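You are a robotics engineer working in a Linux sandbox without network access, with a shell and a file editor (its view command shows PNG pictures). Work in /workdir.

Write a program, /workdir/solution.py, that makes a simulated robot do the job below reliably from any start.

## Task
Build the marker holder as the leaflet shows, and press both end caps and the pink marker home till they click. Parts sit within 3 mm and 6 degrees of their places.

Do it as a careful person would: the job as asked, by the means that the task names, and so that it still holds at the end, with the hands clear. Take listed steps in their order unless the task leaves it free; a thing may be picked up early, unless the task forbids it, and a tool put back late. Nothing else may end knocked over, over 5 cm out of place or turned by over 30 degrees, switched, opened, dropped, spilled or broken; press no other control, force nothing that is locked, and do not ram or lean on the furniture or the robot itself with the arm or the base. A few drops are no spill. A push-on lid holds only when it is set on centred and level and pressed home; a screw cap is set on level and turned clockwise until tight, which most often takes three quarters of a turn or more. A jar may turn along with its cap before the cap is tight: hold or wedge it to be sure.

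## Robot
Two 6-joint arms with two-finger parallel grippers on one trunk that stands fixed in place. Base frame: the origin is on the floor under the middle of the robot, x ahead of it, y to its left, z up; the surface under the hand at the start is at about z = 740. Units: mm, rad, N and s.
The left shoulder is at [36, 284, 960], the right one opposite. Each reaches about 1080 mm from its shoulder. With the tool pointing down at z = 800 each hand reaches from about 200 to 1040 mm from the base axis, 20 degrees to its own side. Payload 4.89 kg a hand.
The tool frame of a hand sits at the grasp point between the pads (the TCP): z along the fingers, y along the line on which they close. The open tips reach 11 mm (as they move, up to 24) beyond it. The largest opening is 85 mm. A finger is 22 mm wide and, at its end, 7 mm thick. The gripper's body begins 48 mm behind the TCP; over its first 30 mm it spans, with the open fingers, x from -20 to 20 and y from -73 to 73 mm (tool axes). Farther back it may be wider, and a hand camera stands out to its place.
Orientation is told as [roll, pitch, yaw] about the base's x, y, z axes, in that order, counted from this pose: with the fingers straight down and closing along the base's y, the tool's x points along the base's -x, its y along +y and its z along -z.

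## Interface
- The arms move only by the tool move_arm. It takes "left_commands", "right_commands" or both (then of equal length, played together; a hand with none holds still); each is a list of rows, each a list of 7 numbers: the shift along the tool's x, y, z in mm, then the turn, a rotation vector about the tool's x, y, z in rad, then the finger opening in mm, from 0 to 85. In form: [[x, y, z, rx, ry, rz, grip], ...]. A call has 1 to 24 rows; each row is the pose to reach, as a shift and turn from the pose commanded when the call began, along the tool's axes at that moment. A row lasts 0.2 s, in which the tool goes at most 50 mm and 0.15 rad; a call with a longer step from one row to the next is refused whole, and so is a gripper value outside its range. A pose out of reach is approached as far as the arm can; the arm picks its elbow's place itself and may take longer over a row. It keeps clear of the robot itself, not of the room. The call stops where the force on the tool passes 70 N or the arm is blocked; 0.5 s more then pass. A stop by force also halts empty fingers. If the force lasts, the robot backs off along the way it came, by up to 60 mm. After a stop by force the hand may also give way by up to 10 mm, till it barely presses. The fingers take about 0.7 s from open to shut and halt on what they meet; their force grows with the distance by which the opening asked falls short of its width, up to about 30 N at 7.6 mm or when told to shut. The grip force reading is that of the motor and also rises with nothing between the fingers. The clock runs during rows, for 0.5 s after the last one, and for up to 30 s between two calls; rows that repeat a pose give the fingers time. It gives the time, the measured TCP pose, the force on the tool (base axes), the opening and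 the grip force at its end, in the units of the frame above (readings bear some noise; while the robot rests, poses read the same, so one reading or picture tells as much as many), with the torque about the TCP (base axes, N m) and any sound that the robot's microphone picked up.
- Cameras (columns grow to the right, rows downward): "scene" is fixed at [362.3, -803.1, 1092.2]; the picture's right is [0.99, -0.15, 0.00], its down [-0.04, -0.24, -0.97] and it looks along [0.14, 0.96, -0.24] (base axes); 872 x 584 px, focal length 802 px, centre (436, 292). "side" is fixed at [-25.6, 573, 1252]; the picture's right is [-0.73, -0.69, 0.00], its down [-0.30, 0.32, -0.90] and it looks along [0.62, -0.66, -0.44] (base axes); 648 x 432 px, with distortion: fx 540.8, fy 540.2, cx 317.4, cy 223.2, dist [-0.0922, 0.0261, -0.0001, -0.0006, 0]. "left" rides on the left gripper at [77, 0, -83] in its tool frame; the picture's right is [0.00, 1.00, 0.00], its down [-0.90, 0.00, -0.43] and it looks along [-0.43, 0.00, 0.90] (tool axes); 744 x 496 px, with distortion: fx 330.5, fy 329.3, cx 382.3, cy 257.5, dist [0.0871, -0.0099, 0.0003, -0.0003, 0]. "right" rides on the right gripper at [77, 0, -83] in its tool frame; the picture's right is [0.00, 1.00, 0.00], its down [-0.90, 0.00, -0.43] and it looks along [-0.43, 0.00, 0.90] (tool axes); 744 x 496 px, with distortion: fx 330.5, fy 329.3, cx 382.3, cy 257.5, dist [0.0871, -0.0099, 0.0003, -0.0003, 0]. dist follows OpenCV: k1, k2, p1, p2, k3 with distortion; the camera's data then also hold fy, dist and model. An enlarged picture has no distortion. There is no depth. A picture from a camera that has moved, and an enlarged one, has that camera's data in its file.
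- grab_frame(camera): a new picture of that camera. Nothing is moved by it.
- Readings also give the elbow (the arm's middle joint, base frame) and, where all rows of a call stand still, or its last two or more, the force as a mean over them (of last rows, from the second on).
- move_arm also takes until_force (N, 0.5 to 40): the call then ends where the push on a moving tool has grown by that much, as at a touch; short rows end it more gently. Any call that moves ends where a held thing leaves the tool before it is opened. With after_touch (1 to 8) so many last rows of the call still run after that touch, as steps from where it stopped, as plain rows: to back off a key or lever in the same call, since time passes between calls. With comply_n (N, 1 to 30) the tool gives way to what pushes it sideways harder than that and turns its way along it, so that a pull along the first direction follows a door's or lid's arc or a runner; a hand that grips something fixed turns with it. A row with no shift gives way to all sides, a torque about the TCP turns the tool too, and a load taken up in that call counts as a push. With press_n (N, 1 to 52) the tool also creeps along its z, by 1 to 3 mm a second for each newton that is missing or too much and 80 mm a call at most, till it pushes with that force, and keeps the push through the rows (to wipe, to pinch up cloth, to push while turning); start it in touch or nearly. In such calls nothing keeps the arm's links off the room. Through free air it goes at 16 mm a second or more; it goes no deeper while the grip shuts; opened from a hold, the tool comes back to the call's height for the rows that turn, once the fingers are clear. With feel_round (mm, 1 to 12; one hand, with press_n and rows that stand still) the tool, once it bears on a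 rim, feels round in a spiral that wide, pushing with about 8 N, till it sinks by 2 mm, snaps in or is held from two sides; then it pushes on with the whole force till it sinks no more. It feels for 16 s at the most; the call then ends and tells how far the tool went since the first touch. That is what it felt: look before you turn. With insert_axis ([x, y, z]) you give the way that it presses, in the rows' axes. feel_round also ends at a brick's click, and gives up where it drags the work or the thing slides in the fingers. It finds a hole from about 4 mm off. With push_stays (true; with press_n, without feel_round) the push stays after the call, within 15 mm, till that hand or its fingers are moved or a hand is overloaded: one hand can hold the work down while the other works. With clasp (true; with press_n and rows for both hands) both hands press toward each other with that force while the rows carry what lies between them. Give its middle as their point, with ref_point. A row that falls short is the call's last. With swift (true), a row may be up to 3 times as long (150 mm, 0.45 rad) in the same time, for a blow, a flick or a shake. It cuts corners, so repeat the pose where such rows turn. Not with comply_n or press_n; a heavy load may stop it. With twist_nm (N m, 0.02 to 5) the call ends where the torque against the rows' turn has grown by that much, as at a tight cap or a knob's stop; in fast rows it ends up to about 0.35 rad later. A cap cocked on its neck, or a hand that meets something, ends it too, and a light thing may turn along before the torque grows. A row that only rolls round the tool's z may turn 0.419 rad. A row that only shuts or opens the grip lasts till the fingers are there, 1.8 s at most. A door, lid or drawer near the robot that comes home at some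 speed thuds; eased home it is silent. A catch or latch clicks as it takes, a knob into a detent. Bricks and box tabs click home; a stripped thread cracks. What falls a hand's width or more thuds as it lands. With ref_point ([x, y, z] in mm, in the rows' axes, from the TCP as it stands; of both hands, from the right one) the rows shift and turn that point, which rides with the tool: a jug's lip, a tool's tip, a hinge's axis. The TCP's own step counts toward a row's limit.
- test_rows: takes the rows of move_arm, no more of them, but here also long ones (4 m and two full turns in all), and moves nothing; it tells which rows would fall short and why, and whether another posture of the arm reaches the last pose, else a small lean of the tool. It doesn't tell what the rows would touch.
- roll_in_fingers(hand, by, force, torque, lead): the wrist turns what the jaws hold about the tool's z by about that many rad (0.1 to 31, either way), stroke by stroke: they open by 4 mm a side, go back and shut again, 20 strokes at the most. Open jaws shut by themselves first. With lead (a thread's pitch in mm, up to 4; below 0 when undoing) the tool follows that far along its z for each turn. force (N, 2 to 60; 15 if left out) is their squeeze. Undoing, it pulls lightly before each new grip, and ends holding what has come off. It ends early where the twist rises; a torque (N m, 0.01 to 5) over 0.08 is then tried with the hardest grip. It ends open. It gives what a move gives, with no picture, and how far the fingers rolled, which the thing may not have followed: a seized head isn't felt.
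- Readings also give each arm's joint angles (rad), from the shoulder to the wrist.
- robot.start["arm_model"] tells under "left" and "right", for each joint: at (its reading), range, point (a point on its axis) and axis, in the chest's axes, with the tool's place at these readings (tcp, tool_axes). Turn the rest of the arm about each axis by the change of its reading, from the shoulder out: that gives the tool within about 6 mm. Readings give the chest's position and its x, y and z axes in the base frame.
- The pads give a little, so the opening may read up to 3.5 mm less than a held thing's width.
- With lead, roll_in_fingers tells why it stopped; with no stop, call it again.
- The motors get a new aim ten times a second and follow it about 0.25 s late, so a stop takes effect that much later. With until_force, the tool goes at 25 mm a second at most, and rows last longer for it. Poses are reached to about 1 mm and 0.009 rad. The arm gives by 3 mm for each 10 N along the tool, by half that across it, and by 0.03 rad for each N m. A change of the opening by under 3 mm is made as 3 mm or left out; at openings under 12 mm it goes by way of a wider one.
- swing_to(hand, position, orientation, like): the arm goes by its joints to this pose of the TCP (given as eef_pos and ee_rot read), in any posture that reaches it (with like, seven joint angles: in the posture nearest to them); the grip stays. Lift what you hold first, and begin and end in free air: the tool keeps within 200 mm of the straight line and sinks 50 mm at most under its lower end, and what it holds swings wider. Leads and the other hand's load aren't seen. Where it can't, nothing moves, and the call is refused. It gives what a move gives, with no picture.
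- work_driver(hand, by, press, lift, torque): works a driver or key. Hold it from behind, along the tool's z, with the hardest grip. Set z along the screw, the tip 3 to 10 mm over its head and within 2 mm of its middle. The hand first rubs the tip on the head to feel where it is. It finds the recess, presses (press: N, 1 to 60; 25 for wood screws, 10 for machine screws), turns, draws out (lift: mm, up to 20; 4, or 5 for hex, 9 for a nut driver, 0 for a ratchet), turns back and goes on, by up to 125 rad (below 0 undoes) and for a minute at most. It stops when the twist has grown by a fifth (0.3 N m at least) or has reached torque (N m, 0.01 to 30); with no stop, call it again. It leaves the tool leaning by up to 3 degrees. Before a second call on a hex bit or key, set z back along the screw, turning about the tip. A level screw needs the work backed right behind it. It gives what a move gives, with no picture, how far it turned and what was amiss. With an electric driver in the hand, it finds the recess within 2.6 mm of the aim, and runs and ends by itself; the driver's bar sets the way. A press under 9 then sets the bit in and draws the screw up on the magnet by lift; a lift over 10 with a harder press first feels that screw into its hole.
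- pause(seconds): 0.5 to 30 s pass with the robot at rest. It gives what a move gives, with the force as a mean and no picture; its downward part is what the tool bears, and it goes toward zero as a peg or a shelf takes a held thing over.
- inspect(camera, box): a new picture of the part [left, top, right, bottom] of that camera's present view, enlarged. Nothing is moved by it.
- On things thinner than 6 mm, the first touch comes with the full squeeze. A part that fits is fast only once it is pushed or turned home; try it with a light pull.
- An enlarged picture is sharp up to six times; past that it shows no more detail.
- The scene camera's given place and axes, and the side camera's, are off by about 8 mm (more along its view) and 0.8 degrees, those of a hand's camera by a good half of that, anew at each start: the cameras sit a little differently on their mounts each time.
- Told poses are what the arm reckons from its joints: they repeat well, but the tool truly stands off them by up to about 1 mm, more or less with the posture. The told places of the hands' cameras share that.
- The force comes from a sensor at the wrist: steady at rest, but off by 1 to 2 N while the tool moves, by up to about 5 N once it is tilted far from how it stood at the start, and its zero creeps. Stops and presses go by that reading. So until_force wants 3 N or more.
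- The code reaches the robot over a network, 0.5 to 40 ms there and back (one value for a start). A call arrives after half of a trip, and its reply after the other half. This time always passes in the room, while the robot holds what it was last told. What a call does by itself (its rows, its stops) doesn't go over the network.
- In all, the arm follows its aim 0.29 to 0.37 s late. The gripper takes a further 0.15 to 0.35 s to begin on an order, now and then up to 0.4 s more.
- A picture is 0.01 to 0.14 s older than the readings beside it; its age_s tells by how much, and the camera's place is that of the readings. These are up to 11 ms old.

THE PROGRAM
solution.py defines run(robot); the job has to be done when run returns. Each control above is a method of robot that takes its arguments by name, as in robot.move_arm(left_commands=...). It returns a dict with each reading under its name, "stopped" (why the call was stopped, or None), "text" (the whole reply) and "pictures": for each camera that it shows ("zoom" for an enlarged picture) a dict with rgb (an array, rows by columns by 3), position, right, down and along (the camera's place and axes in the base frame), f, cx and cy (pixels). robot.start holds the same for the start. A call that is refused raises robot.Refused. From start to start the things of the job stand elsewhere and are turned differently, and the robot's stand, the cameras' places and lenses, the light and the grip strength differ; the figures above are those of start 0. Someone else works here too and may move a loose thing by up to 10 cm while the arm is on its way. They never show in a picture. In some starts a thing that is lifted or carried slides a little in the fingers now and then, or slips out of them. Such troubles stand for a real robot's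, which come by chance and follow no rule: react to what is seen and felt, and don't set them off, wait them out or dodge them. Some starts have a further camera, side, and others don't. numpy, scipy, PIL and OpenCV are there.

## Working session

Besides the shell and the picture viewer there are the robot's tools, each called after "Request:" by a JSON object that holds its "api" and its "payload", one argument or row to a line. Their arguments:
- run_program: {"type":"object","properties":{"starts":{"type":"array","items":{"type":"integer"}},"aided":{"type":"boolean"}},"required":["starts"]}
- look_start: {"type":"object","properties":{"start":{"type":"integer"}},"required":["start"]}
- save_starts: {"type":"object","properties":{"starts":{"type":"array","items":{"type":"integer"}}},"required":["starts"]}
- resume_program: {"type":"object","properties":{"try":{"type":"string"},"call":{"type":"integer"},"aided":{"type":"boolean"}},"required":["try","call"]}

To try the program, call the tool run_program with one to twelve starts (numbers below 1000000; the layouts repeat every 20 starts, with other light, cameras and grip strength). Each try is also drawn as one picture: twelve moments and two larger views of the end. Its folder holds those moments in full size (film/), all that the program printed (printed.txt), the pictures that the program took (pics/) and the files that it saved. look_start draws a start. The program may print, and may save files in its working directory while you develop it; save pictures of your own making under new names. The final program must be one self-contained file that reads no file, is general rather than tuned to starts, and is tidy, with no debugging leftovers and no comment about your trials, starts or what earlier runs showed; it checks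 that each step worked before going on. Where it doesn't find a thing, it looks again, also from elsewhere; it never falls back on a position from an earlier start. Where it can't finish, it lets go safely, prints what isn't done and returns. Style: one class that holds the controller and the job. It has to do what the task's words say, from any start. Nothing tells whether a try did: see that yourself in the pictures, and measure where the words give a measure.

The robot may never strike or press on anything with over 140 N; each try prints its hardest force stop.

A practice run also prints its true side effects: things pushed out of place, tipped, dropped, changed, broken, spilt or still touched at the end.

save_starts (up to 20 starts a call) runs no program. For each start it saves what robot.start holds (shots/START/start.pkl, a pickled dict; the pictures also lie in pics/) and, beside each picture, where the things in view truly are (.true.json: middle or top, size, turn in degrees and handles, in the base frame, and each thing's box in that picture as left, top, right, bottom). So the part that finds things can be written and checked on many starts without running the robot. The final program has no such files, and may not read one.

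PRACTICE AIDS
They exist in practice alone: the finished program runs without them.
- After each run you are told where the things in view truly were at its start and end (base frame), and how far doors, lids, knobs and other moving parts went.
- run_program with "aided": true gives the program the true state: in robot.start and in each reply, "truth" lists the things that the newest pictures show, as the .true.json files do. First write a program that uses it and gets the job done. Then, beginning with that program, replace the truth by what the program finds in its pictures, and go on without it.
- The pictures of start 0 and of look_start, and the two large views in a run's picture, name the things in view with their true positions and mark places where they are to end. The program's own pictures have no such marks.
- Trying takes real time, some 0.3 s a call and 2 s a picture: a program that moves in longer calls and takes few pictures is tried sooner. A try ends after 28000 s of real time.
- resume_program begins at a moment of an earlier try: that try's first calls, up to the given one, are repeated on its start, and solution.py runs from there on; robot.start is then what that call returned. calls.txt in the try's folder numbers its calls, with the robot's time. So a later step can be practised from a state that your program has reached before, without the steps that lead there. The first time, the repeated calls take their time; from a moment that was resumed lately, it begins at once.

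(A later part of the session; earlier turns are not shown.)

```bash
cd /workdir; wc -l src/*; ls runs; grep -E "exp|put down|recognise|truth|WRONG|FAIL|look" runs/014_start0/log.txt | cut -c1-220 | head -80
```

```text
  282 src/a_geometry.py
  146 src/b_fit.py
  111 src/c_find.py
  712 src/d_job.py
   27 src/x_exp.py
   35 src/y_dev.py
   35 src/z_aided.py
 1348 total
002_start1
003_start0
004_start0
005_start0
006_start0
007_start0
008_start0
009_start0
011_start1
011_start4
011_start6
012_start1
012_start2
012_start4
012_start6
013_start3
013_start4
014_start0
16 recognise holder [549.94 -12.08 740.81] up 1.0 [0.79] dark 0.47 TRUE-mine [0. -5. -1.] tilt 0 #7
58 recognise carriage [279.85 -211.83 739.98] up 1.0 [0.45] dark 0.81 TRUE-mine [208. 458. 0.] tilt 0 #21
58 recognise carriage [487.46 246.09 740.01] up 1.0 [1.] dark 0.02 TRUE-mine [1. -0. -0.] tilt 0 #22
58 recognise cap [368.83 62.09 740.01] up 1.0 [0.96] dark 0.99 TRUE-mine [1. -0. -1.] tilt 0 #24
58 recognise cap [394.45 103.99 740.] up 1.0 [0.71] dark 0.33 TRUE-mine [-24. -42. -0.] tilt 0 #25
58 recognise spring [389.32 106.03 740.01] up 1.0 [0.84] dark 0.33 TRUE-mine [1. -0. -0.] tilt 0 #26
58 recognise spring [453.73 72.36 740.01] up 1.0 [0.87] dark 0.3 TRUE-mine [0. 1. -0.] tilt 0 #27
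63 recognise bridge [601.94 -180.61 739.96] up 1.0 [0.77] dark 0.03 TRUE-mine [1. 1. 0.] tilt 0 #29
63 recognise cap [567.71 -120.35 739.99] up 1.0 [0.82] dark 0.99 TRUE-mine [1. 0. -0.] tilt 0 #30
75 exp cap 0.08 0.26 0.66 -0.91 
98 put down cap [359.99 67.68 750.77] [-0.03 -1. -0.] [-0.35 0.22 3.02] 
104  truth {('holder base', (550.0, -17.0, 806.0)): (113.0, 0), ('end cap', (359.0, 64.0, 747.0)): (-178.0, 88), ('end cap', (569.0, -120.0, 747.0)): (96.0, 0)} 
110 recognise cap [358.85 71.58 747.11] up 0.0 [0.37 0.68 0.26] dark 0.99 TRUE-mine [1. -0. -0.] tilt 88 #41
114 look cap #42
120 look cap #43
120 exp cap inf -1.63 0.66 -0.91 
141 put down cap [360.63 59.55 760.19] [-0. 0. -1.] [0.71 -0.53 4.52] 
146  truth {('holder base', (550.0, -17.0, 806.0)): (113.0, 0), ('end cap', (362.0, 60.0, 747.0)): (109.0, 180), ('end cap', (569.0, -120.0, 747.0)): (96.0, 0)} 
152 recognise cap [360.66 60.35 755.08] up -1.0 [0.62 0.37 0.88] dark 0.99 TRUE-mine [1. -0. -1.] tilt 180 #50
156 look cap #51
162 look cap #52
162 exp carriage 0.03 -0.1 0.66 -0.91 
187 put down carriage [480.36 227.88 754.29] [-0.04 1. 0.] [-0.05 -0.14 0.49] 
192  truth {('holder base', (550.0, -17.0, 806.0)): (113.0, 0), ('blue carriage', (481.0, 239.0, 753.0)): (2.0, 90)} 
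198 recognise carriage [479.8 251.14 753.14] up 0.0 [0.19 0.52 0.34] dark 0.01 TRUE-mine [1. -0. -0.] tilt 90 #59
202 look carriage #60
208 look carriage #61
208 WRONG attitude 
208 exp carriage 0.48 1.61 0.66 -0.91 
235 put down carriage [479.47 239.7 763.8] [-0. 0. -1.] [-0.3 -0.26 -0.67] 
240  truth {} 
245 recognise carriage [479.38 239.82 764.01] up -1.0 [0.87 0.31 0.98] dark 0.03 TRUE none #68
250 look carriage #69
255 look carriage #70
```

```bash
cd /workdir; cat src/a_geometry.py src/b_fit.py
```

```text
"""Builds the marker holder: two springs, the carriage, the bridge, two end caps and the marker.

Things are found in the hand cameras' pictures and measured by fitting edge models to enlarged views.
Poses are 4 x 4 matrices in mm; a part's own frame has its origin at the middle of its foot, z up.
"""
from itertools import islice, product
from types import SimpleNamespace

import cv2
import numpy as np
from numpy.linalg import inv, norm
from scipy.spatial.transform import Rotation

HANDS = {'left': 1, 'right': -1}
UP = np.array([0., 0., 1.])
DOWN = np.diag([-1., 1., -1.])
TABLE = 740.
TIP = 23.5
TURNING_LEANS = [(.66, .66 - np.pi / 2), (.66 - np.pi / 2, .66)]
ROD = 30.
FULLY_OPEN = 85.
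BOARD = 9.
HOVER = 158.
RELEASE = 46.
MATCH = .45
LEAFLET_HEIGHT, LEAFLET_SLANT = 270., .505
CORNERS = np.array(list(product((-1, 1), repeat=3)))


# ---------------------------------------------------------------- poses

def turn(vector):
    return Rotation.from_rotvec(vector).as_matrix()


def rotvec(matrix):
    return Rotation.from_matrix(matrix).as_rotvec()


def frame(rotation=np.eye(3), position=(0, 0, 0)):
    pose = np.eye(4)
    pose[:3, :3], pose[:3, 3] = rotation, position
    return pose


def shift(x=0., y=0., z=0.):
    return frame(position=(x, y, z))


def nudge(six):
    return frame(turn(six[3:6]), six[:3])


def apply(pose, points):
    return np.asarray(points) @ pose[:3, :3].T + pose[:3, 3]


def upright(position, yaw=0.):
    return frame(turn([0, 0, yaw]), position)


def pointing(position, yaw=0., lean=0.):
    """A tool pose with the fingers down; a lean above zero swings the tips away from the camera's side."""
    return frame(turn([0, 0, yaw]) @ DOWN @ turn([0, -lean, 0]), position)


def heading(pose):
    return np.arctan2(-pose[0, 1], pose[1, 1])


def leaning(tool):
    return np.arctan2(-tool[2, 0], -tool[2, 2])


def at_height(pose, z):
    return shift(z=z - pose[2, 3]) @ pose


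def apart(a, b):
    return norm(a[:2, 3] - b[:2, 3])


MOUNT = frame(Rotation.from_matrix([[0, -.9026, -.4305], [1, 0, 0], [0, -.4305, .9026]]).as_matrix(), (77, 0, -82.7))


def wrist_joints(hand, tool):
    """The middles of the three wrist joints for a tool pose, from the hand back, and the arm's shoulder."""
    side = HANDS[hand]
    shoulder, last = np.array([60., 420 * side, 960]), tool[:3, 3] - 242 * tool[:3, 2]
    out = (last - shoulder)[:2]
    angle = np.arctan2(out[1], out[0]) + side * np.arcsin(min(134 / norm(out), 1))
    across = np.array([-np.sin(angle), np.cos(angle), 0])
    link = np.cross(tool[:3, 2], across)
    middle = last - 100 * link / norm(link)
    return np.array([last, middle, middle + side * 134 * across]), shoulder


def stretch(hand, tool):
    """The distance from shoulder to wrist that a tool pose needs; the arm is straight at 817 mm."""
    joints, shoulder = wrist_joints(hand, tool)
    return norm(joints[2] - shoulder)


# ---------------------------------------------------------------- shapes
# An edge is rows of point (3), tangent (3), outward normal (3) and the sign of the brightness step outwards.
# A solid is an upright prism: x, y, bottom, top, half length, half width, corner radius.

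def rim(x, y, z, a, b=None, r=None, sign=0, step=1.5):
    """The edge of a level circle of radius a, or of a rectangle with half sides a, b and corner radius r."""
    b, r = (a, a) if b is None else (b, r)
    count = 4 * max(6, int(r * np.pi / 2 / step))
    angle = (np.arange(count) + .5) * 2 * np.pi / count
    normals = [np.c_[np.cos(angle), np.sin(angle)]]
    points = [np.sign(normals[0]) * [a - r, b - r] + r * normals[0]]
    for normal, length in (((0, 1), a - r), ((0, -1), a - r), ((1, 0), b - r), ((-1, 0), b - r)):
        along = np.linspace(-length, length, int(2 * length / step))[:, None]
        points.append(np.multiply(normal, (a, b)) + along * normal[::-1])
        normals.append(np.tile(normal, (len(along), 1)))
    points, normals = np.vstack(points) + [x, y], np.vstack(normals)
    one = np.ones(len(points))
    return np.c_[points, z * one, -normals[:, 1], normals[:, 0], 0 * one, normals, 0 * one, sign * one]


def flanks(eye, x, y, bottom, top, r, step=1.5):
    """The two outlines of an upright cylinder as seen from eye."""
    toward = eye[:2] - [x, y]
    rows = []
    for side in (1, -1):
        angle = np.arctan2(toward[1], toward[0]) + side * np.arccos(r / max(norm(toward), r))
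        c, s = np.cos(angle), np.sin(angle)
        rows += [(x + r * c, y + r * s, z, 0, 0, 1, c, s, 0, 0) for z in np.arange(bottom, top, step)]
    return np.array(rows)


def cylinder(x, y, bottom, top, r):
    return x, y, bottom, top, r, r, r


def holder_shape(eye):
    edges = [rim(0, 0, z, 53.95, sign=1, step=3) for z in (.8, 12.6)]
    edges += [rim(0, 0, 23, 31.4, sign=-1, step=3), rim(0, 0, 33.8, 41.9, 13.6, 7.5, sign=-1, step=3)]
    edges += [rim(x, y, 24.3, 4, sign=1) for x in (12.5, -12.5) for y in (21.65, -21.65)]
    solids = [cylinder(0, 0, 0, 12.6, 53.95), cylinder(0, 0, 13, 23, 31.4), (0, 0, 24, 33.8, 41.9, 13.6, 7.5)]
    for x in (ROD, -ROD):
        edges += [flanks(eye, x, 0, 36, 110, 4, step=3), flanks(eye, x, 0, 114, 131, 2.5),
                  rim(x, 0, 111.15, 4), rim(x, 0, 131.2, 2.5), rim(x, 0, 132, 1.6)]
        solids += [cylinder(x, 0, 34, 111.15, 4), cylinder(x, 0, 111, 131.2, 2.5)]
    return np.vstack(edges), solids


def spring_shape(eye):
    edges = [rim(0, 0, z, r, step=1) for z in (1.3, 34.6) for r in (6.15, 4.9)] + [flanks(eye, 0, 0, 1, 35, 6.15)]
    return np.vstack(edges), [cylinder(0, 0, 1.3, 34.6, 6.15)]


def carriage_shape(eye):
    edges = [rim(0, 0, z, 39.9, 13, 9, step=2) for z in (.4, 23.7)] + [rim(0, 0, 23.9, 8.22)]
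    edges += [rim(x, 0, 24, r) for x in (ROD, -ROD) for r in (6.42, 4.35)]
    return np.vstack(edges), [(0, 0, .4, 23.7, 39.9, 13, 9)]


def bridge_shape(eye):
    edges = [rim(0, 0, z, 42, 14, 8, step=2) for z in (.6, 9.4)] + [rim(0, 0, 9.6, 9.62)]
    edges += [rim(x, 0, 10, 3.4) for x in (ROD, -ROD)]
    return np.vstack(edges), [(0, 0, .6, 9.4, 42, 14, 8)]


def cap_shape(eye):
    edges = [rim(0, 0, z, r, step=1) for z, r in ((.5, 6.96), (13.6, 6.96), (15, 5.38))]
    return np.vstack(edges + [flanks(eye, 0, 0, 1, 13.5, 6.96)]), [cylinder(0, 0, .5, 13.6, 6.96)]


def marker_shape(eye):
    edges = [rim(0, 0, z, r) for z, r in ((1, 8.17), (65, 8.17), (70.7, 8.17), (77.3, 8.78), (116, 8.78), (118, 6.85))]
    edges += [flanks(eye, 0, 0, 4, 72, 8.17, step=3), flanks(eye, 0, 0, 78, 116, 8.78)]
    return np.vstack(edges), [cylinder(0, 0, 1, 77.3, 8.17), cylinder(0, 0, 77.3, 116, 8.78)]


def part(shape, size, patch, area, attitudes, grip=None, entry=None, seat=None, snaps=False):
    """patch, area: how far over the foot its telling colour lies, and how large that looks (least, usual, most).
    attitudes: in how many of upright, on its side and upside down it may rest and be told apart.
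    grip: the fingertips' height over the foot. entry, seat: the foot's height where it meets the holder and ends."""
    length, width, height = size
    return SimpleNamespace(shape=shape, length=length, width=width, height=height, patch=patch, area=area,
                           attitudes=attitudes, grip=grip, entry=entry, seat=seat, snaps=snaps, round=length < 20,
                           outline=shape(np.array([400., 0, 400]))[0][::2, :3])


PARTS = {
    'holder': part(holder_shape, (108, 108, 132), 8, (6000, 9300, 14000), 1),
    'carriage': part(carriage_shape, (80, 26, 24), 12, (900, 2200, 5000), 3, grip=7, entry=132, seat=70),
    'bridge': part(bridge_shape, (84, 28, 10), 5, (600, 2300, 4000), 2, grip=2, entry=132, seat=112),
    'marker': part(marker_shape, (17.5, 17.5, 118), 98, (130, 500, 2200), 2, grip=88, entry=122, seat=75, snaps=True),
    'cap': part(cap_shape, (14, 14, 15), 7.5, (80, 220, 600), 3, grip=3.5, entry=132, seat=122, snaps=True),
    'spring': part(spring_shape, (12.4, 12.4, 36), 18, (50, 350, 1300), 2, grip=22, entry=132, seat=34),
}
STEPS = [('spring', ROD), ('spring', -ROD), ('carriage', 0), ('bridge', 0), ('cap', ROD), ('cap', -ROD), ('marker', 0)]


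def resting(kind, yaw, roll=0., floor=TABLE):
    """The pose of a part over the origin that rests on floor: upright, or rolled by a quarter or half a turn."""
    spec = PARTS[kind]
    rise = (spec.width * abs(np.sin(roll)) + spec.height * abs(np.cos(roll))) / 2
    return frame(turn([0, 0, yaw]) @ turn([roll, 0, 0]), (0, 0, floor + rise)) @ shift(z=-spec.height / 2)


def middle_of(kind, pose):
    return apply(pose, [0, 0, PARTS[kind].height / 2])


def stands(pose):
    return pose[2, 2] > .9


def grasp_pose(kind, pose, yaw, lean, final_lean=None):
    """The tool pose that holds a part resting at pose; with a final lean, so that it can be set down at that lean."""
    spec, tool = PARTS[kind], pointing((0, 0, 0), yaw, lean)

    def half_size(direction):
        return (spec.height if abs(direction @ pose[:3, 2]) > .7 else spec.width) / 2

    lowest = spec.grip if stands(pose) and final_lean is None else 1.5
    tips = middle_of(kind, pose) + UP * (lowest + 11 * abs(np.sin(lean)) - half_size(UP))
    if final_lean is not None:
        up = tool[:3, :3] @ pointing((0, 0, 0), 0, final_lean)[2, :3]
        up = pose[:3, 2] if up @ pose[:3, 2] > .7 else up
        tips += up * (spec.grip - 7 + 11 * abs(np.sin(final_lean)) - half_size(up))
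    tool[:3, 3] = tips - tip(span(kind, pose, tool)) * tool[:3, 2]
    return tool


def span(kind, pose, tool):
    """A part's size between the fingers."""
    return PARTS[kind].length if abs(pose[:3, 0] @ tool[:3, 1]) > .7 else PARTS[kind].width


def grasp_yaws(kind, pose):
    """The hand's yaws at which it can close on a part: across it where it stands, else on its turning axis."""
    if PARTS[kind].round and abs(pose[2, 2]) > .7:
        return list(np.radians(np.arange(-105, 106, 15)))
    closing = pose[:3, 1] if stands(pose) else np.cross(UP, pose[:3, 2]) if PARTS[kind].round else pose[:3, 0]
    return [yaw for yaw in np.arctan2(-closing[0], closing[1]) + np.pi * np.arange(-1, 2) if abs(yaw) < 2.3]


def assembly_shape(steps, last_only=False):
    """The shape of the holder with the parts of these steps in their places, or just the last part's edges on it."""
    def shape(eye):
        edges, solids = holder_shape(eye)
        for kind, x in steps:
            z = PARTS[kind].seat
            more, bodies = PARTS[kind].shape(eye - [x, 0, z])
            more[:, :3] += x, 0, z
            solids += [(s[0] + x, s[1], s[2] + z, s[3] + z, *s[4:]) for s in bodies]
            if last_only:
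                edges = more
            elif kind != 'spring':
                edges = np.vstack([edges, more[::2]])
        return edges, solids
    return shape


def tip(opening):
    """How far the fingertips reach beyond the TCP."""
    return np.sqrt(57 ** 2 - (opening / 2 - 6) ** 2) - 33.2


def hand_boxes(opening):
    """Boxes round the gripper in its tool frame, as rows of middle (3) and half size (3); the fingers' come last."""
    boxes = [(0, 0, -74, 20, 42, 26), (0, 0, -170, 38, 38, 72), (-40, 0, -102, 14, 20, 20), (68, 0, -101, 30, 15, 18)]
    inner, end = opening / 2, tip(opening)
    for side in (1, -1):
        boxes += [(0, side * 48, -62, 19, 22, 20), (0, side * (inner + 17), end - 56, 17, 18, 15),
                  (0, side * (inner + 10), end - 24, 11.2, 4, 17), (0, side * (inner + 3.6), end - 19, 11.2, 3.7, 19)]
    return np.array(boxes, float)


def gap(boxes, points):
    """How far each point is from the nearest box."""
    outside = np.abs(points[..., None, :] - boxes[:, :3]) - boxes[:, 3:]
    return norm(np.maximum(outside, 0), axis=-1).min(-1)


# ---------------------------------------------------------------- fitting shapes to pictures

def project(view, points):
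    return view.f * points[..., :2] / np.maximum(points[..., 2:], 1) + view.centre


def sample(image, pixels):
    return cv2.remap(image, pixels.astype(np.float32), None, cv2.INTER_LINEAR)


def inside(view, pixels, border=2):
    return ((pixels > border) & (pixels < np.array(view.rgb.shape[1::-1]) - 1 - border)).all(-1)


def behind_solids(points, eye, solids):
    """Which points the solids hide from eye."""
    hidden = np.zeros(len(points), bool)
    ray = eye - points
    length = norm(ray, axis=1)
    ray /= length[:, None]
    rise = np.where(np.abs(ray[:, 2]) < 1e-3, 1e-3, ray[:, 2])
    for x, y, bottom, top, a, b, r in solids:
        ends = np.array([[bottom], [top]]) - points[:, 2]
        near, far = np.maximum((ends / rise).min(0), .7), np.minimum((ends / rise).max(0), length)
        closest = -((points[:, :2] - [x, y]) * ray[:, :2]).sum(1) / np.maximum((ray[:, :2] ** 2).sum(1), 1e-6)
        span = (a + 1) / np.maximum(norm(ray[:, :2], axis=1), 1e-3)
        near, far = np.maximum(near, closest - span), np.minimum(far, closest + span)
        along = near + (far - near) * np.linspace(0, 1, 15)[:, None]
        q = np.abs(points[:, :2] + along[..., None] * ray[:, :2] - [x, y]) - [a - r, b - r]
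        depth = r - norm(np.maximum(q, 0), axis=-1) - np.minimum(q.max(-1), 0)
        hidden |= (near < far) & (depth.max(0) > .15)
    return hidden


def behind_boxes(points, eye, boxes):
    ray = (points - eye)[:, None] + 1e-9
    low, high = (boxes[:, :3] - boxes[:, 3:] - eye) / ray, (boxes[:, :3] + boxes[:, 3:] - eye) / ray
    near, far = np.minimum(low, high).max(-1), np.maximum(low, high).min(-1)
    return ((near < far) & (near > .1) & (near < .995)).any(1)


def visible_edges(view, shape, pose):
    """The edges of a shape, at this pose in the camera's frame, that neither it nor the hand hides."""
    eye = inv(pose)[:3, 3]
    edges, solids = shape(eye)
    edges = edges[~behind_solids(edges[:, :3], eye, solids)]
    return edges[~behind_boxes(apply(view.mount @ pose, edges[:, :3]), view.mount[:3, 3], view.boxes)]


def edge_pixels(view, pose, edges):
    """Pixels, outward normals in the picture and pixels per mm of these edges."""
    points = apply(pose, edges[:, :3])
    pixels = project(view, points)
    tangent = project(view, apply(pose, edges[:, :3] + .1 * edges[:, 3:6])) - pixels
    outward = project(view, apply(pose, edges[:, :3] + .1 * edges[:, 6:9])) - pixels
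    normal = tangent[:, ::-1] * [1, -1] / (norm(tangent, axis=1)[:, None] + 1e-9)
    return pixels, normal * np.where((outward * normal).sum(1) < 0, -1, 1)[:, None], view.f / points[:, 2]


def match_edges(view, pose, edges, reach):
    """Looks up to reach mm to both sides of each edge point for the picture's edge."""
    pixels, normal, scale = edge_pixels(view, pose, edges)
    reach = max(reach, 2.5 / np.median(scale))
    steps = np.linspace(-reach, reach, 2 * int(np.clip(1.5 * reach * np.median(scale), 4, 60)) + 1)
    line = pixels[:, None] + normal[:, None] * (steps * scale[:, None])[..., None]
    change = sample(view.tone, line + 1.2 * normal[:, None]) - sample(view.tone, line - 1.2 * normal[:, None])
    strength = np.sqrt((change ** 2).mean(2)) * (change.sum(2) * edges[:, 9:] >= 0)
    peaks = strength[:, 1:-1] * (strength[:, 1:-1] >= strength[:, :-2]) * (strength[:, 1:-1] > strength[:, 2:])
    row, best = np.arange(len(edges)), (peaks * np.exp(-.7 * (steps[1:-1] / reach) ** 2)).argmax(1) + 1
    before, peak, after = (strength[row, best + k] for k in (-1, 0, 1))
    fraction = np.clip(.5 * (before - after) / np.minimum(before - 2 * peak + after, -1e-9), -1, 1)
    found = pixels + normal * ((steps[best] + fraction * (steps[1] - steps[0])) * scale)[:, None]
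    weight = np.clip((peaks[row, best - 1] - .025) / .1, 0, 1)
    seen = inside(view, pixels)
    return SimpleNamespace(points=edges[seen, :3], pixels=found[seen], normal=normal[seen], scale=scale[seen],
                           weight=(weight * inside(view, line).all(1))[seen])


def fit(views, shape, place, prior, sigma, start=None, reaches=(2, 1.2, .7, .5)):
    """Finds the parameters x for which the shape at place(x, index) lies on the edges of each view.

    Gives x and, for each view, the share of the shape's visible edges that were found there.
    """
    prior, sigma = np.array(prior, float), np.array(sigma, float)
    x, unit = np.array(prior if start is None else start, float), np.eye(len(prior))
    for reach in reaches:
        visible = [visible_edges(view, shape, place(x, i)) for i, view in enumerate(views)]
        if min(map(len, visible)) < 8:
            return x, np.zeros(len(views))
        matches = [match_edges(view, place(x, i), visible[i], reach) for i, view in enumerate(views)]

        def misfit(x):
            return np.concatenate([((project(view, apply(place(x, i), m.points)) - m.pixels) * m.normal).sum(1) / m.scale
                                   for i, (view, m) in enumerate(zip(views, matches))])

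        error, trust = misfit(x), np.concatenate([m.weight for m in matches])
        slope = np.array([(misfit(x + 1e-3 * sigma * axis) - error) * 1e3 for axis in unit])
        step = np.zeros(len(x))
        for _ in range(6):
            weighted = slope * 4 * trust / (1 + ((error + step @ slope) / max(reach / 4, .12)) ** 2)
            step = -np.linalg.solve(weighted @ slope.T + unit, weighted @ error + (x - prior) / sigma)
        x = x + step * sigma
    hits = np.split(trust * (np.abs(error + step @ slope) < .3), np.cumsum([len(m.weight) for m in matches])[:-1])
    return x, np.array([hit.sum() / max(len(hit), .6 * len(edges)) for hit, edges in zip(hits, visible)])


def best_start(view, shape, poses, offsets):
    """Tries the shape at each pose with each offset, all in the camera's frame. Gives (score, pose, offset) indices."""
    ranked = []
    for index, pose in enumerate(poses):
        edges = visible_edges(view, shape, pose)
        if len(edges) < 8:
            continue
        edges = edges[::1 + len(edges) // 160]
        _, normal, scale = edge_pixels(view, pose, edges)
        spread = normal * max(.7 * np.median(scale), 1.2)
        pixels = project(view, apply(pose, edges[:, :3]) + offsets[:, None])
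        change = sample(view.tone, pixels + spread) - sample(view.tone, pixels - spread)
        strength = np.sqrt((change ** 2).mean(2)) * (change.sum(2) * edges[:, 9] >= 0) * inside(view, pixels, 8)
        score = np.minimum(strength, .3).mean(1)
        ranked.append((score.max(), index, score.argmax()))
    return sorted(ranked, reverse=True)


def grid(reach, step=1.):
    steps = np.arange(-reach, reach + step / 2, step)
    return np.stack(np.meshgrid(steps, steps), -1).reshape(-1, 2)


def locate(views, shape, guesses, reach, depth=.3, tilt=1e-5):
    """Fits a resting shape within reach mm of one of the guessed poses. Gives the poorest match and the pose."""
    cameras, offsets = [inv(view.camera) for view in views], grid(reach, max(1., reach / 14))
    ranked = best_start(views[0], shape, [cameras[0] @ guess for guess in guesses], offsets @ cameras[0][:3, :2].T)
    sigma = [3, 3, depth, tilt, tilt, .1 if len(guesses) > 1 else 1e-5]
    reaches = (3, 2, 1.2, .7, .5) if len(views) > 1 else (2, 1.2, .7, .5)
    results = [(0., guesses[0])]
    for _, which, where in ranked[:3]:
        def pose(x):
            return frame(turn(x[3:]) @ guesses[which][:3, :3], guesses[which][:3, 3] + x[:3])

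        x, match = fit(views, shape, lambda x, i: cameras[i] @ pose(x), [*offsets[where], 0, 0, 0, 0], sigma,
                       reaches=(6, 5, 4) * (tilt > .01) + reaches)
        results.append((match.min(), pose(x)))
    return max(results, key=lambda result: result[0])
```

```bash
cd /workdir; cat src/c_find.py; cat src/y_dev.py src/x_exp.py
```

```text
# ---------------------------------------------------------------- finding things in wide pictures

def rays(view, pixels):
    return np.concatenate([(pixels - view.centre) / view.f, np.ones_like(pixels[..., :1])], -1) @ view.camera[:3, :3].T


def on_level(view, pixels, z):
    """Where the rays through these pixels meet the level z."""
    ray = rays(view, np.asarray(pixels, float))
    return view.camera[:3, 3] + ray * (z - view.camera[2, 3]) / np.minimum(ray[..., 2:], -.05)


def covered(view, clouds):
    """Marks the pixels that the hull of one of these point clouds covers."""
    mask = np.zeros(view.rgb.shape[:2], np.uint8)
    for cloud in clouds:
        points = apply(inv(view.camera), cloud)
        if (points[:, 2] > 20).sum() > 2:
            cv2.fillConvexPoly(mask, cv2.convexHull(project(view, points[points[:, 2] > 20]).astype(np.int32)), 1)
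    return mask > 0


def hand_clouds(view):
    return [apply(view.tool, box[:3] + (box[3:] + 3) * CORNERS) for box in view.boxes]


def work_area(view, clouds):
    """Marks the pixels that show the table within the arms' reach, but for those under the hand or these clouds."""
    height, width = view.rgb.shape[:2]
    x, y, _ = on_level(view, np.mgrid[:width, :height].T, TABLE).transpose(2, 0, 1)
    free = (x > 130) & (x < 1120) & (np.abs(y) < 480) & (view.rgb.max(2) > 0)
    free &= ~covered(view, clouds + hand_clouds(view))
    return cv2.erode(free.astype(np.uint8), np.ones((5, 5), np.uint8)) > 0


def colour_masks(view, area):
    """For each kind of thing, the pixels that have its colour, reckoned against the light table top within area."""
    tone = cv2.GaussianBlur(np.log(view.rgb.astype(np.float32) + 4), (0, 0), .8)
    colours = tone[area][::7]
    tone -= np.median(colours[colours.min(1) > np.percentile(colours.min(1), 90) - .4], 0)
    light, red, blue = tone.mean(2), tone[..., 0] - tone[..., 1], tone[..., 2] - tone[..., 1]
    plain, grey = np.hypot(red, blue) < .22, np.hypot(red, blue) < .35
    levels = np.clip(light * 60 + 160, 0, 255).astype(np.uint8)
    around = cv2.medianBlur(levels, 35).astype(np.float32)
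    detail = np.minimum(np.abs(levels - around) / 60, .4) * plain * (around > 115)
    return {'holder': (light < -.7) & grey, 'cap': (light < -.5) & grey, 'carriage': blue - red > .55,
            'bridge': (red > .7) & (blue < .15), 'marker': (red > .45) & (blue > .22),
            'spring': (cv2.GaussianBlur(detail, (0, 0), 1.5) > .14) & plain,
            'wood': (red > .1) & (red < .45) & (blue < -.2)}


def patches(view, mask, kind):
    """The middle pixels of the mask's patches whose size suits this kind, the likeliest first."""
    least, usual, most = PARTS[kind].area
    found = []
    for contour in cv2.findContours(mask.astype(np.uint8), cv2.RETR_EXTERNAL, cv2.CHAIN_APPROX_SIMPLE)[0]:
        outline = on_level(view, cv2.convexHull(contour)[:, 0], TABLE + PARTS[kind].patch)[:, :2].astype(np.float32)
        area, (_, sides, _) = cv2.contourArea(outline), cv2.minAreaRect(outline)
        if least < area < most and min(sides) > 6 and max(sides) < 130 + 30 * (kind == 'holder'):
            found.append((abs(np.log(area / usual)), cv2.minEnclosingCircle(contour)[0]))
    return [middle for _, middle in sorted(found)]


def dark_share(view, cloud):
    """How much of a cloud's outline is as dark as an end cap."""
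    within = covered(view, [cloud])
    return colour_masks(view, ~within)['cap'][within].mean() if within.any() else 0.


def raised_points(first, second):
    """The places of the details above the table that two views from a little apart both show."""
    a, b = (cv2.cvtColor(view.rgb, cv2.COLOR_RGB2GRAY) for view in (first, second))
    start = cv2.goodFeaturesToTrack(a, 1200, .01, 5, mask=(~covered(first, hand_clouds(first))).astype(np.uint8))
    if start is None:
        return np.zeros((0, 3))
    end, found, _ = cv2.calcOpticalFlowPyrLK(a, b, start, None, winSize=(15, 15), maxLevel=4)
    back = cv2.calcOpticalFlowPyrLK(b, a, end, None, winSize=(15, 15), maxLevel=4)[0]
    good = (found[:, 0] > 0) & (norm(back - start, axis=2)[:, 0] < .5)
    u, v = rays(first, start[good, 0]), rays(second, end[good, 0])
    base, normal = second.camera[:3, 3] - first.camera[:3, 3], np.cross(u, v)
    depth = (np.cross(base, v) * normal).sum(1) / np.maximum((normal ** 2).sum(1), 1e-12)
    points = first.camera[:3, 3] + u * depth[:, None]
    meet = np.abs(normal @ base) < norm(normal, axis=1) * depth / first.f
    return points[meet & (points[:, 2] > TABLE + 20) & (points[:, 2] < TABLE + LEAFLET_HEIGHT)]


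def leaflets(points):
    """Point clouds of the slanting leaflets on which these points lie."""
    clouds, bins = [], np.arange(-400, 1800, 5)

    def feet(angle):
        return points[:, :2] @ [np.cos(angle), np.sin(angle)] - LEAFLET_SLANT * (points[:, 2] - TABLE)

    while len(points) > 40:
        angles = np.radians(np.arange(-50, 51))
        votes = np.array([np.convolve(np.histogram(feet(angle), bins)[0], np.ones(3), 'same') for angle in angles])
        which, where = np.unravel_index(votes.argmax(), votes.shape)
        if votes.max() < 40:
            break
        angle, foot = angles[which], bins[where] + 2.5
        sideways, off = points[:, :2] @ [-np.sin(angle), np.cos(angle)], np.abs(feet(angle) - foot)
        row = np.sort(sideways[off < 8])
        row = max(np.split(row, np.flatnonzero(np.diff(row) > 70) + 1), key=len)
        own = (sideways >= row[0] - 30) & (sideways <= row[-1] + 30)
        if len(row) > 30 and np.ptp(row) > 90 and np.ptp(points[own & (off < 8), 2]) > 35:
            y, z = np.meshgrid(np.linspace(row[0] - 30, row[-1] + 30, 30), np.linspace(0, LEAFLET_HEIGHT, 19))
            clouds.append(apply(upright((0, 0, TABLE), angle), np.c_[foot + LEAFLET_SLANT * z.ravel(), y.ravel(), z.ravel()]))
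        points = points[~own | (off > 25)]
    return clouds



    NAMES={'holder base':'holder','coil spring':'spring','blue carriage':'carriage','red bridge':'bridge','end cap':'cap','pink marker':'marker'}
    def note(self,*a,view=None,pose=None):
        import pickle,re
        np.set_printoptions(precision=2,suppress=True,linewidth=200)
        tag=''
        if view is not None:
            self.count=getattr(self,'count',0)+1; tag='#%d'%self.count
            d={k:v for k,v in vars(view).items() if k not in('tone','rgb')}; d['png']=cv2.imencode('.jpg',view.rgb,[1,97])[1]
            with open('views.pkl','ab') as f: pickle.dump((self.count,a[:2],d,pose,list(self.done)),f)
        line=' '.join(str(round(float(x),2) if isinstance(x,(float,np.floating)) else x) for x in a)
        with open('log.txt','a') as f: print('%.0f'%self.state['time'],re.sub(' +',' ',line).replace('[ ','[').replace(' ]',']'),tag,file=f)
    def nearest_truth(self,kind,p):
        T=[t for t in self.last_truth or [] if self.NAMES.get(t['name'])==kind]
        return min(T,key=lambda t:norm(t['centre']-p)) if T else None
    def true_grasp(self,view,thing):
        t=self.nearest_truth(thing.kind,view.tool[:3,3])
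        return '' if t is None else 'TRUE-mine %s tilt %s'%((apply(inv(view.tool),t['centre'])-apply(thing.grasp,[0,0,PARTS[thing.kind].height/2])).round(1),t['tilt'])
    def true_place(self,kind,pose):
        p=apply(pose,[0,0,PARTS[kind].height/2]); t=self.nearest_truth(kind,p)
        if self.last_truth is None: return ''
        return 'TRUE none' if t is None else 'TRUE-mine %s tilt %s'%((t['centre']-p).round(),t['tilt'])
    def all_truth(self,kind):
        if getattr(self,'last_truth',None) is None: return
        out={}
        for cam in ('scene','side','left','right'):
            try: r=self.robot.grab_frame(camera=cam)
            except self.robot.Refused: continue
            for t in r['truth']:
                if self.NAMES.get(t['name']) in (kind,'holder'): out[t['name'],tuple(t['centre'])]=(t['yaw'],t['tilt'])
        self.note('   truth',out)


def run(robot):
    MarkerHolderJob(robot).run()

def run(robot):
    J=MarkerHolderJob(robot)
    J.survey(); J.calibrate(); J.search('spring')
    for kind,turns in (('cap',2),('carriage',2)):
        thing=min((t for t in J.things if t.kind==kind),key=lambda t:abs(t.pose[1,3]-50))
        for k in range(turns):
            spec=PARTS[kind]; pts=J.obstacles(thing); opts=[]
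            if kind=='carriage' and k==0:
                y0=heading(thing.pose)+np.pi/2; yaws=[y for y in y0+np.pi*np.arange(-2,3) if abs(y)<2.3]
            else: yaws=grasp_yaws(kind,thing.pose)
            for lean,final in TURNING_LEANS:
                for yaw in yaws:
                    axis=pointing((0,0,0),yaw,lean)[:3,:3].T@thing.pose[:3,2]
                    if pointing((0,0,0),0,final)[2,:3]@axis<thing.pose[2,2]-.5:
                        opts.append((J.awkwardness('left',grasp_pose(kind,thing.pose,yaw,lean,final),pts,min(spec.length+20,85),60),yaw,lean,final))
            c,yaw,lean,final=min(opts); J.note('exp',kind,c,yaw,lean,final)
            g=globals(); old=g['grasp_yaws']
            if kind=='carriage' and k==0: g['grasp_yaws']=lambda kind,pose:[yaw]
            J.pick(thing,yaw,lean,final); g['grasp_yaws']=old
            J.put_down(final); want=thing.pose.copy(); J.all_truth(kind)
            try: J.examine(thing)
            except RuntimeError as e: J.note('FAIL',e); J.things.append(thing)
            for yaw in (1.2,-1.2):
                J.go_and_see(middle_of(kind,thing.pose),170,yaw,0,aim=(0,.05)); v=J.look_at(J.cloud(thing),8); J.note('look',kind,view=v,pose=thing.pose)
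            if thing.pose[:3,2]@want[:3,2]<.8: J.note('WRONG attitude'); thing.pose=want
    J.park()
```

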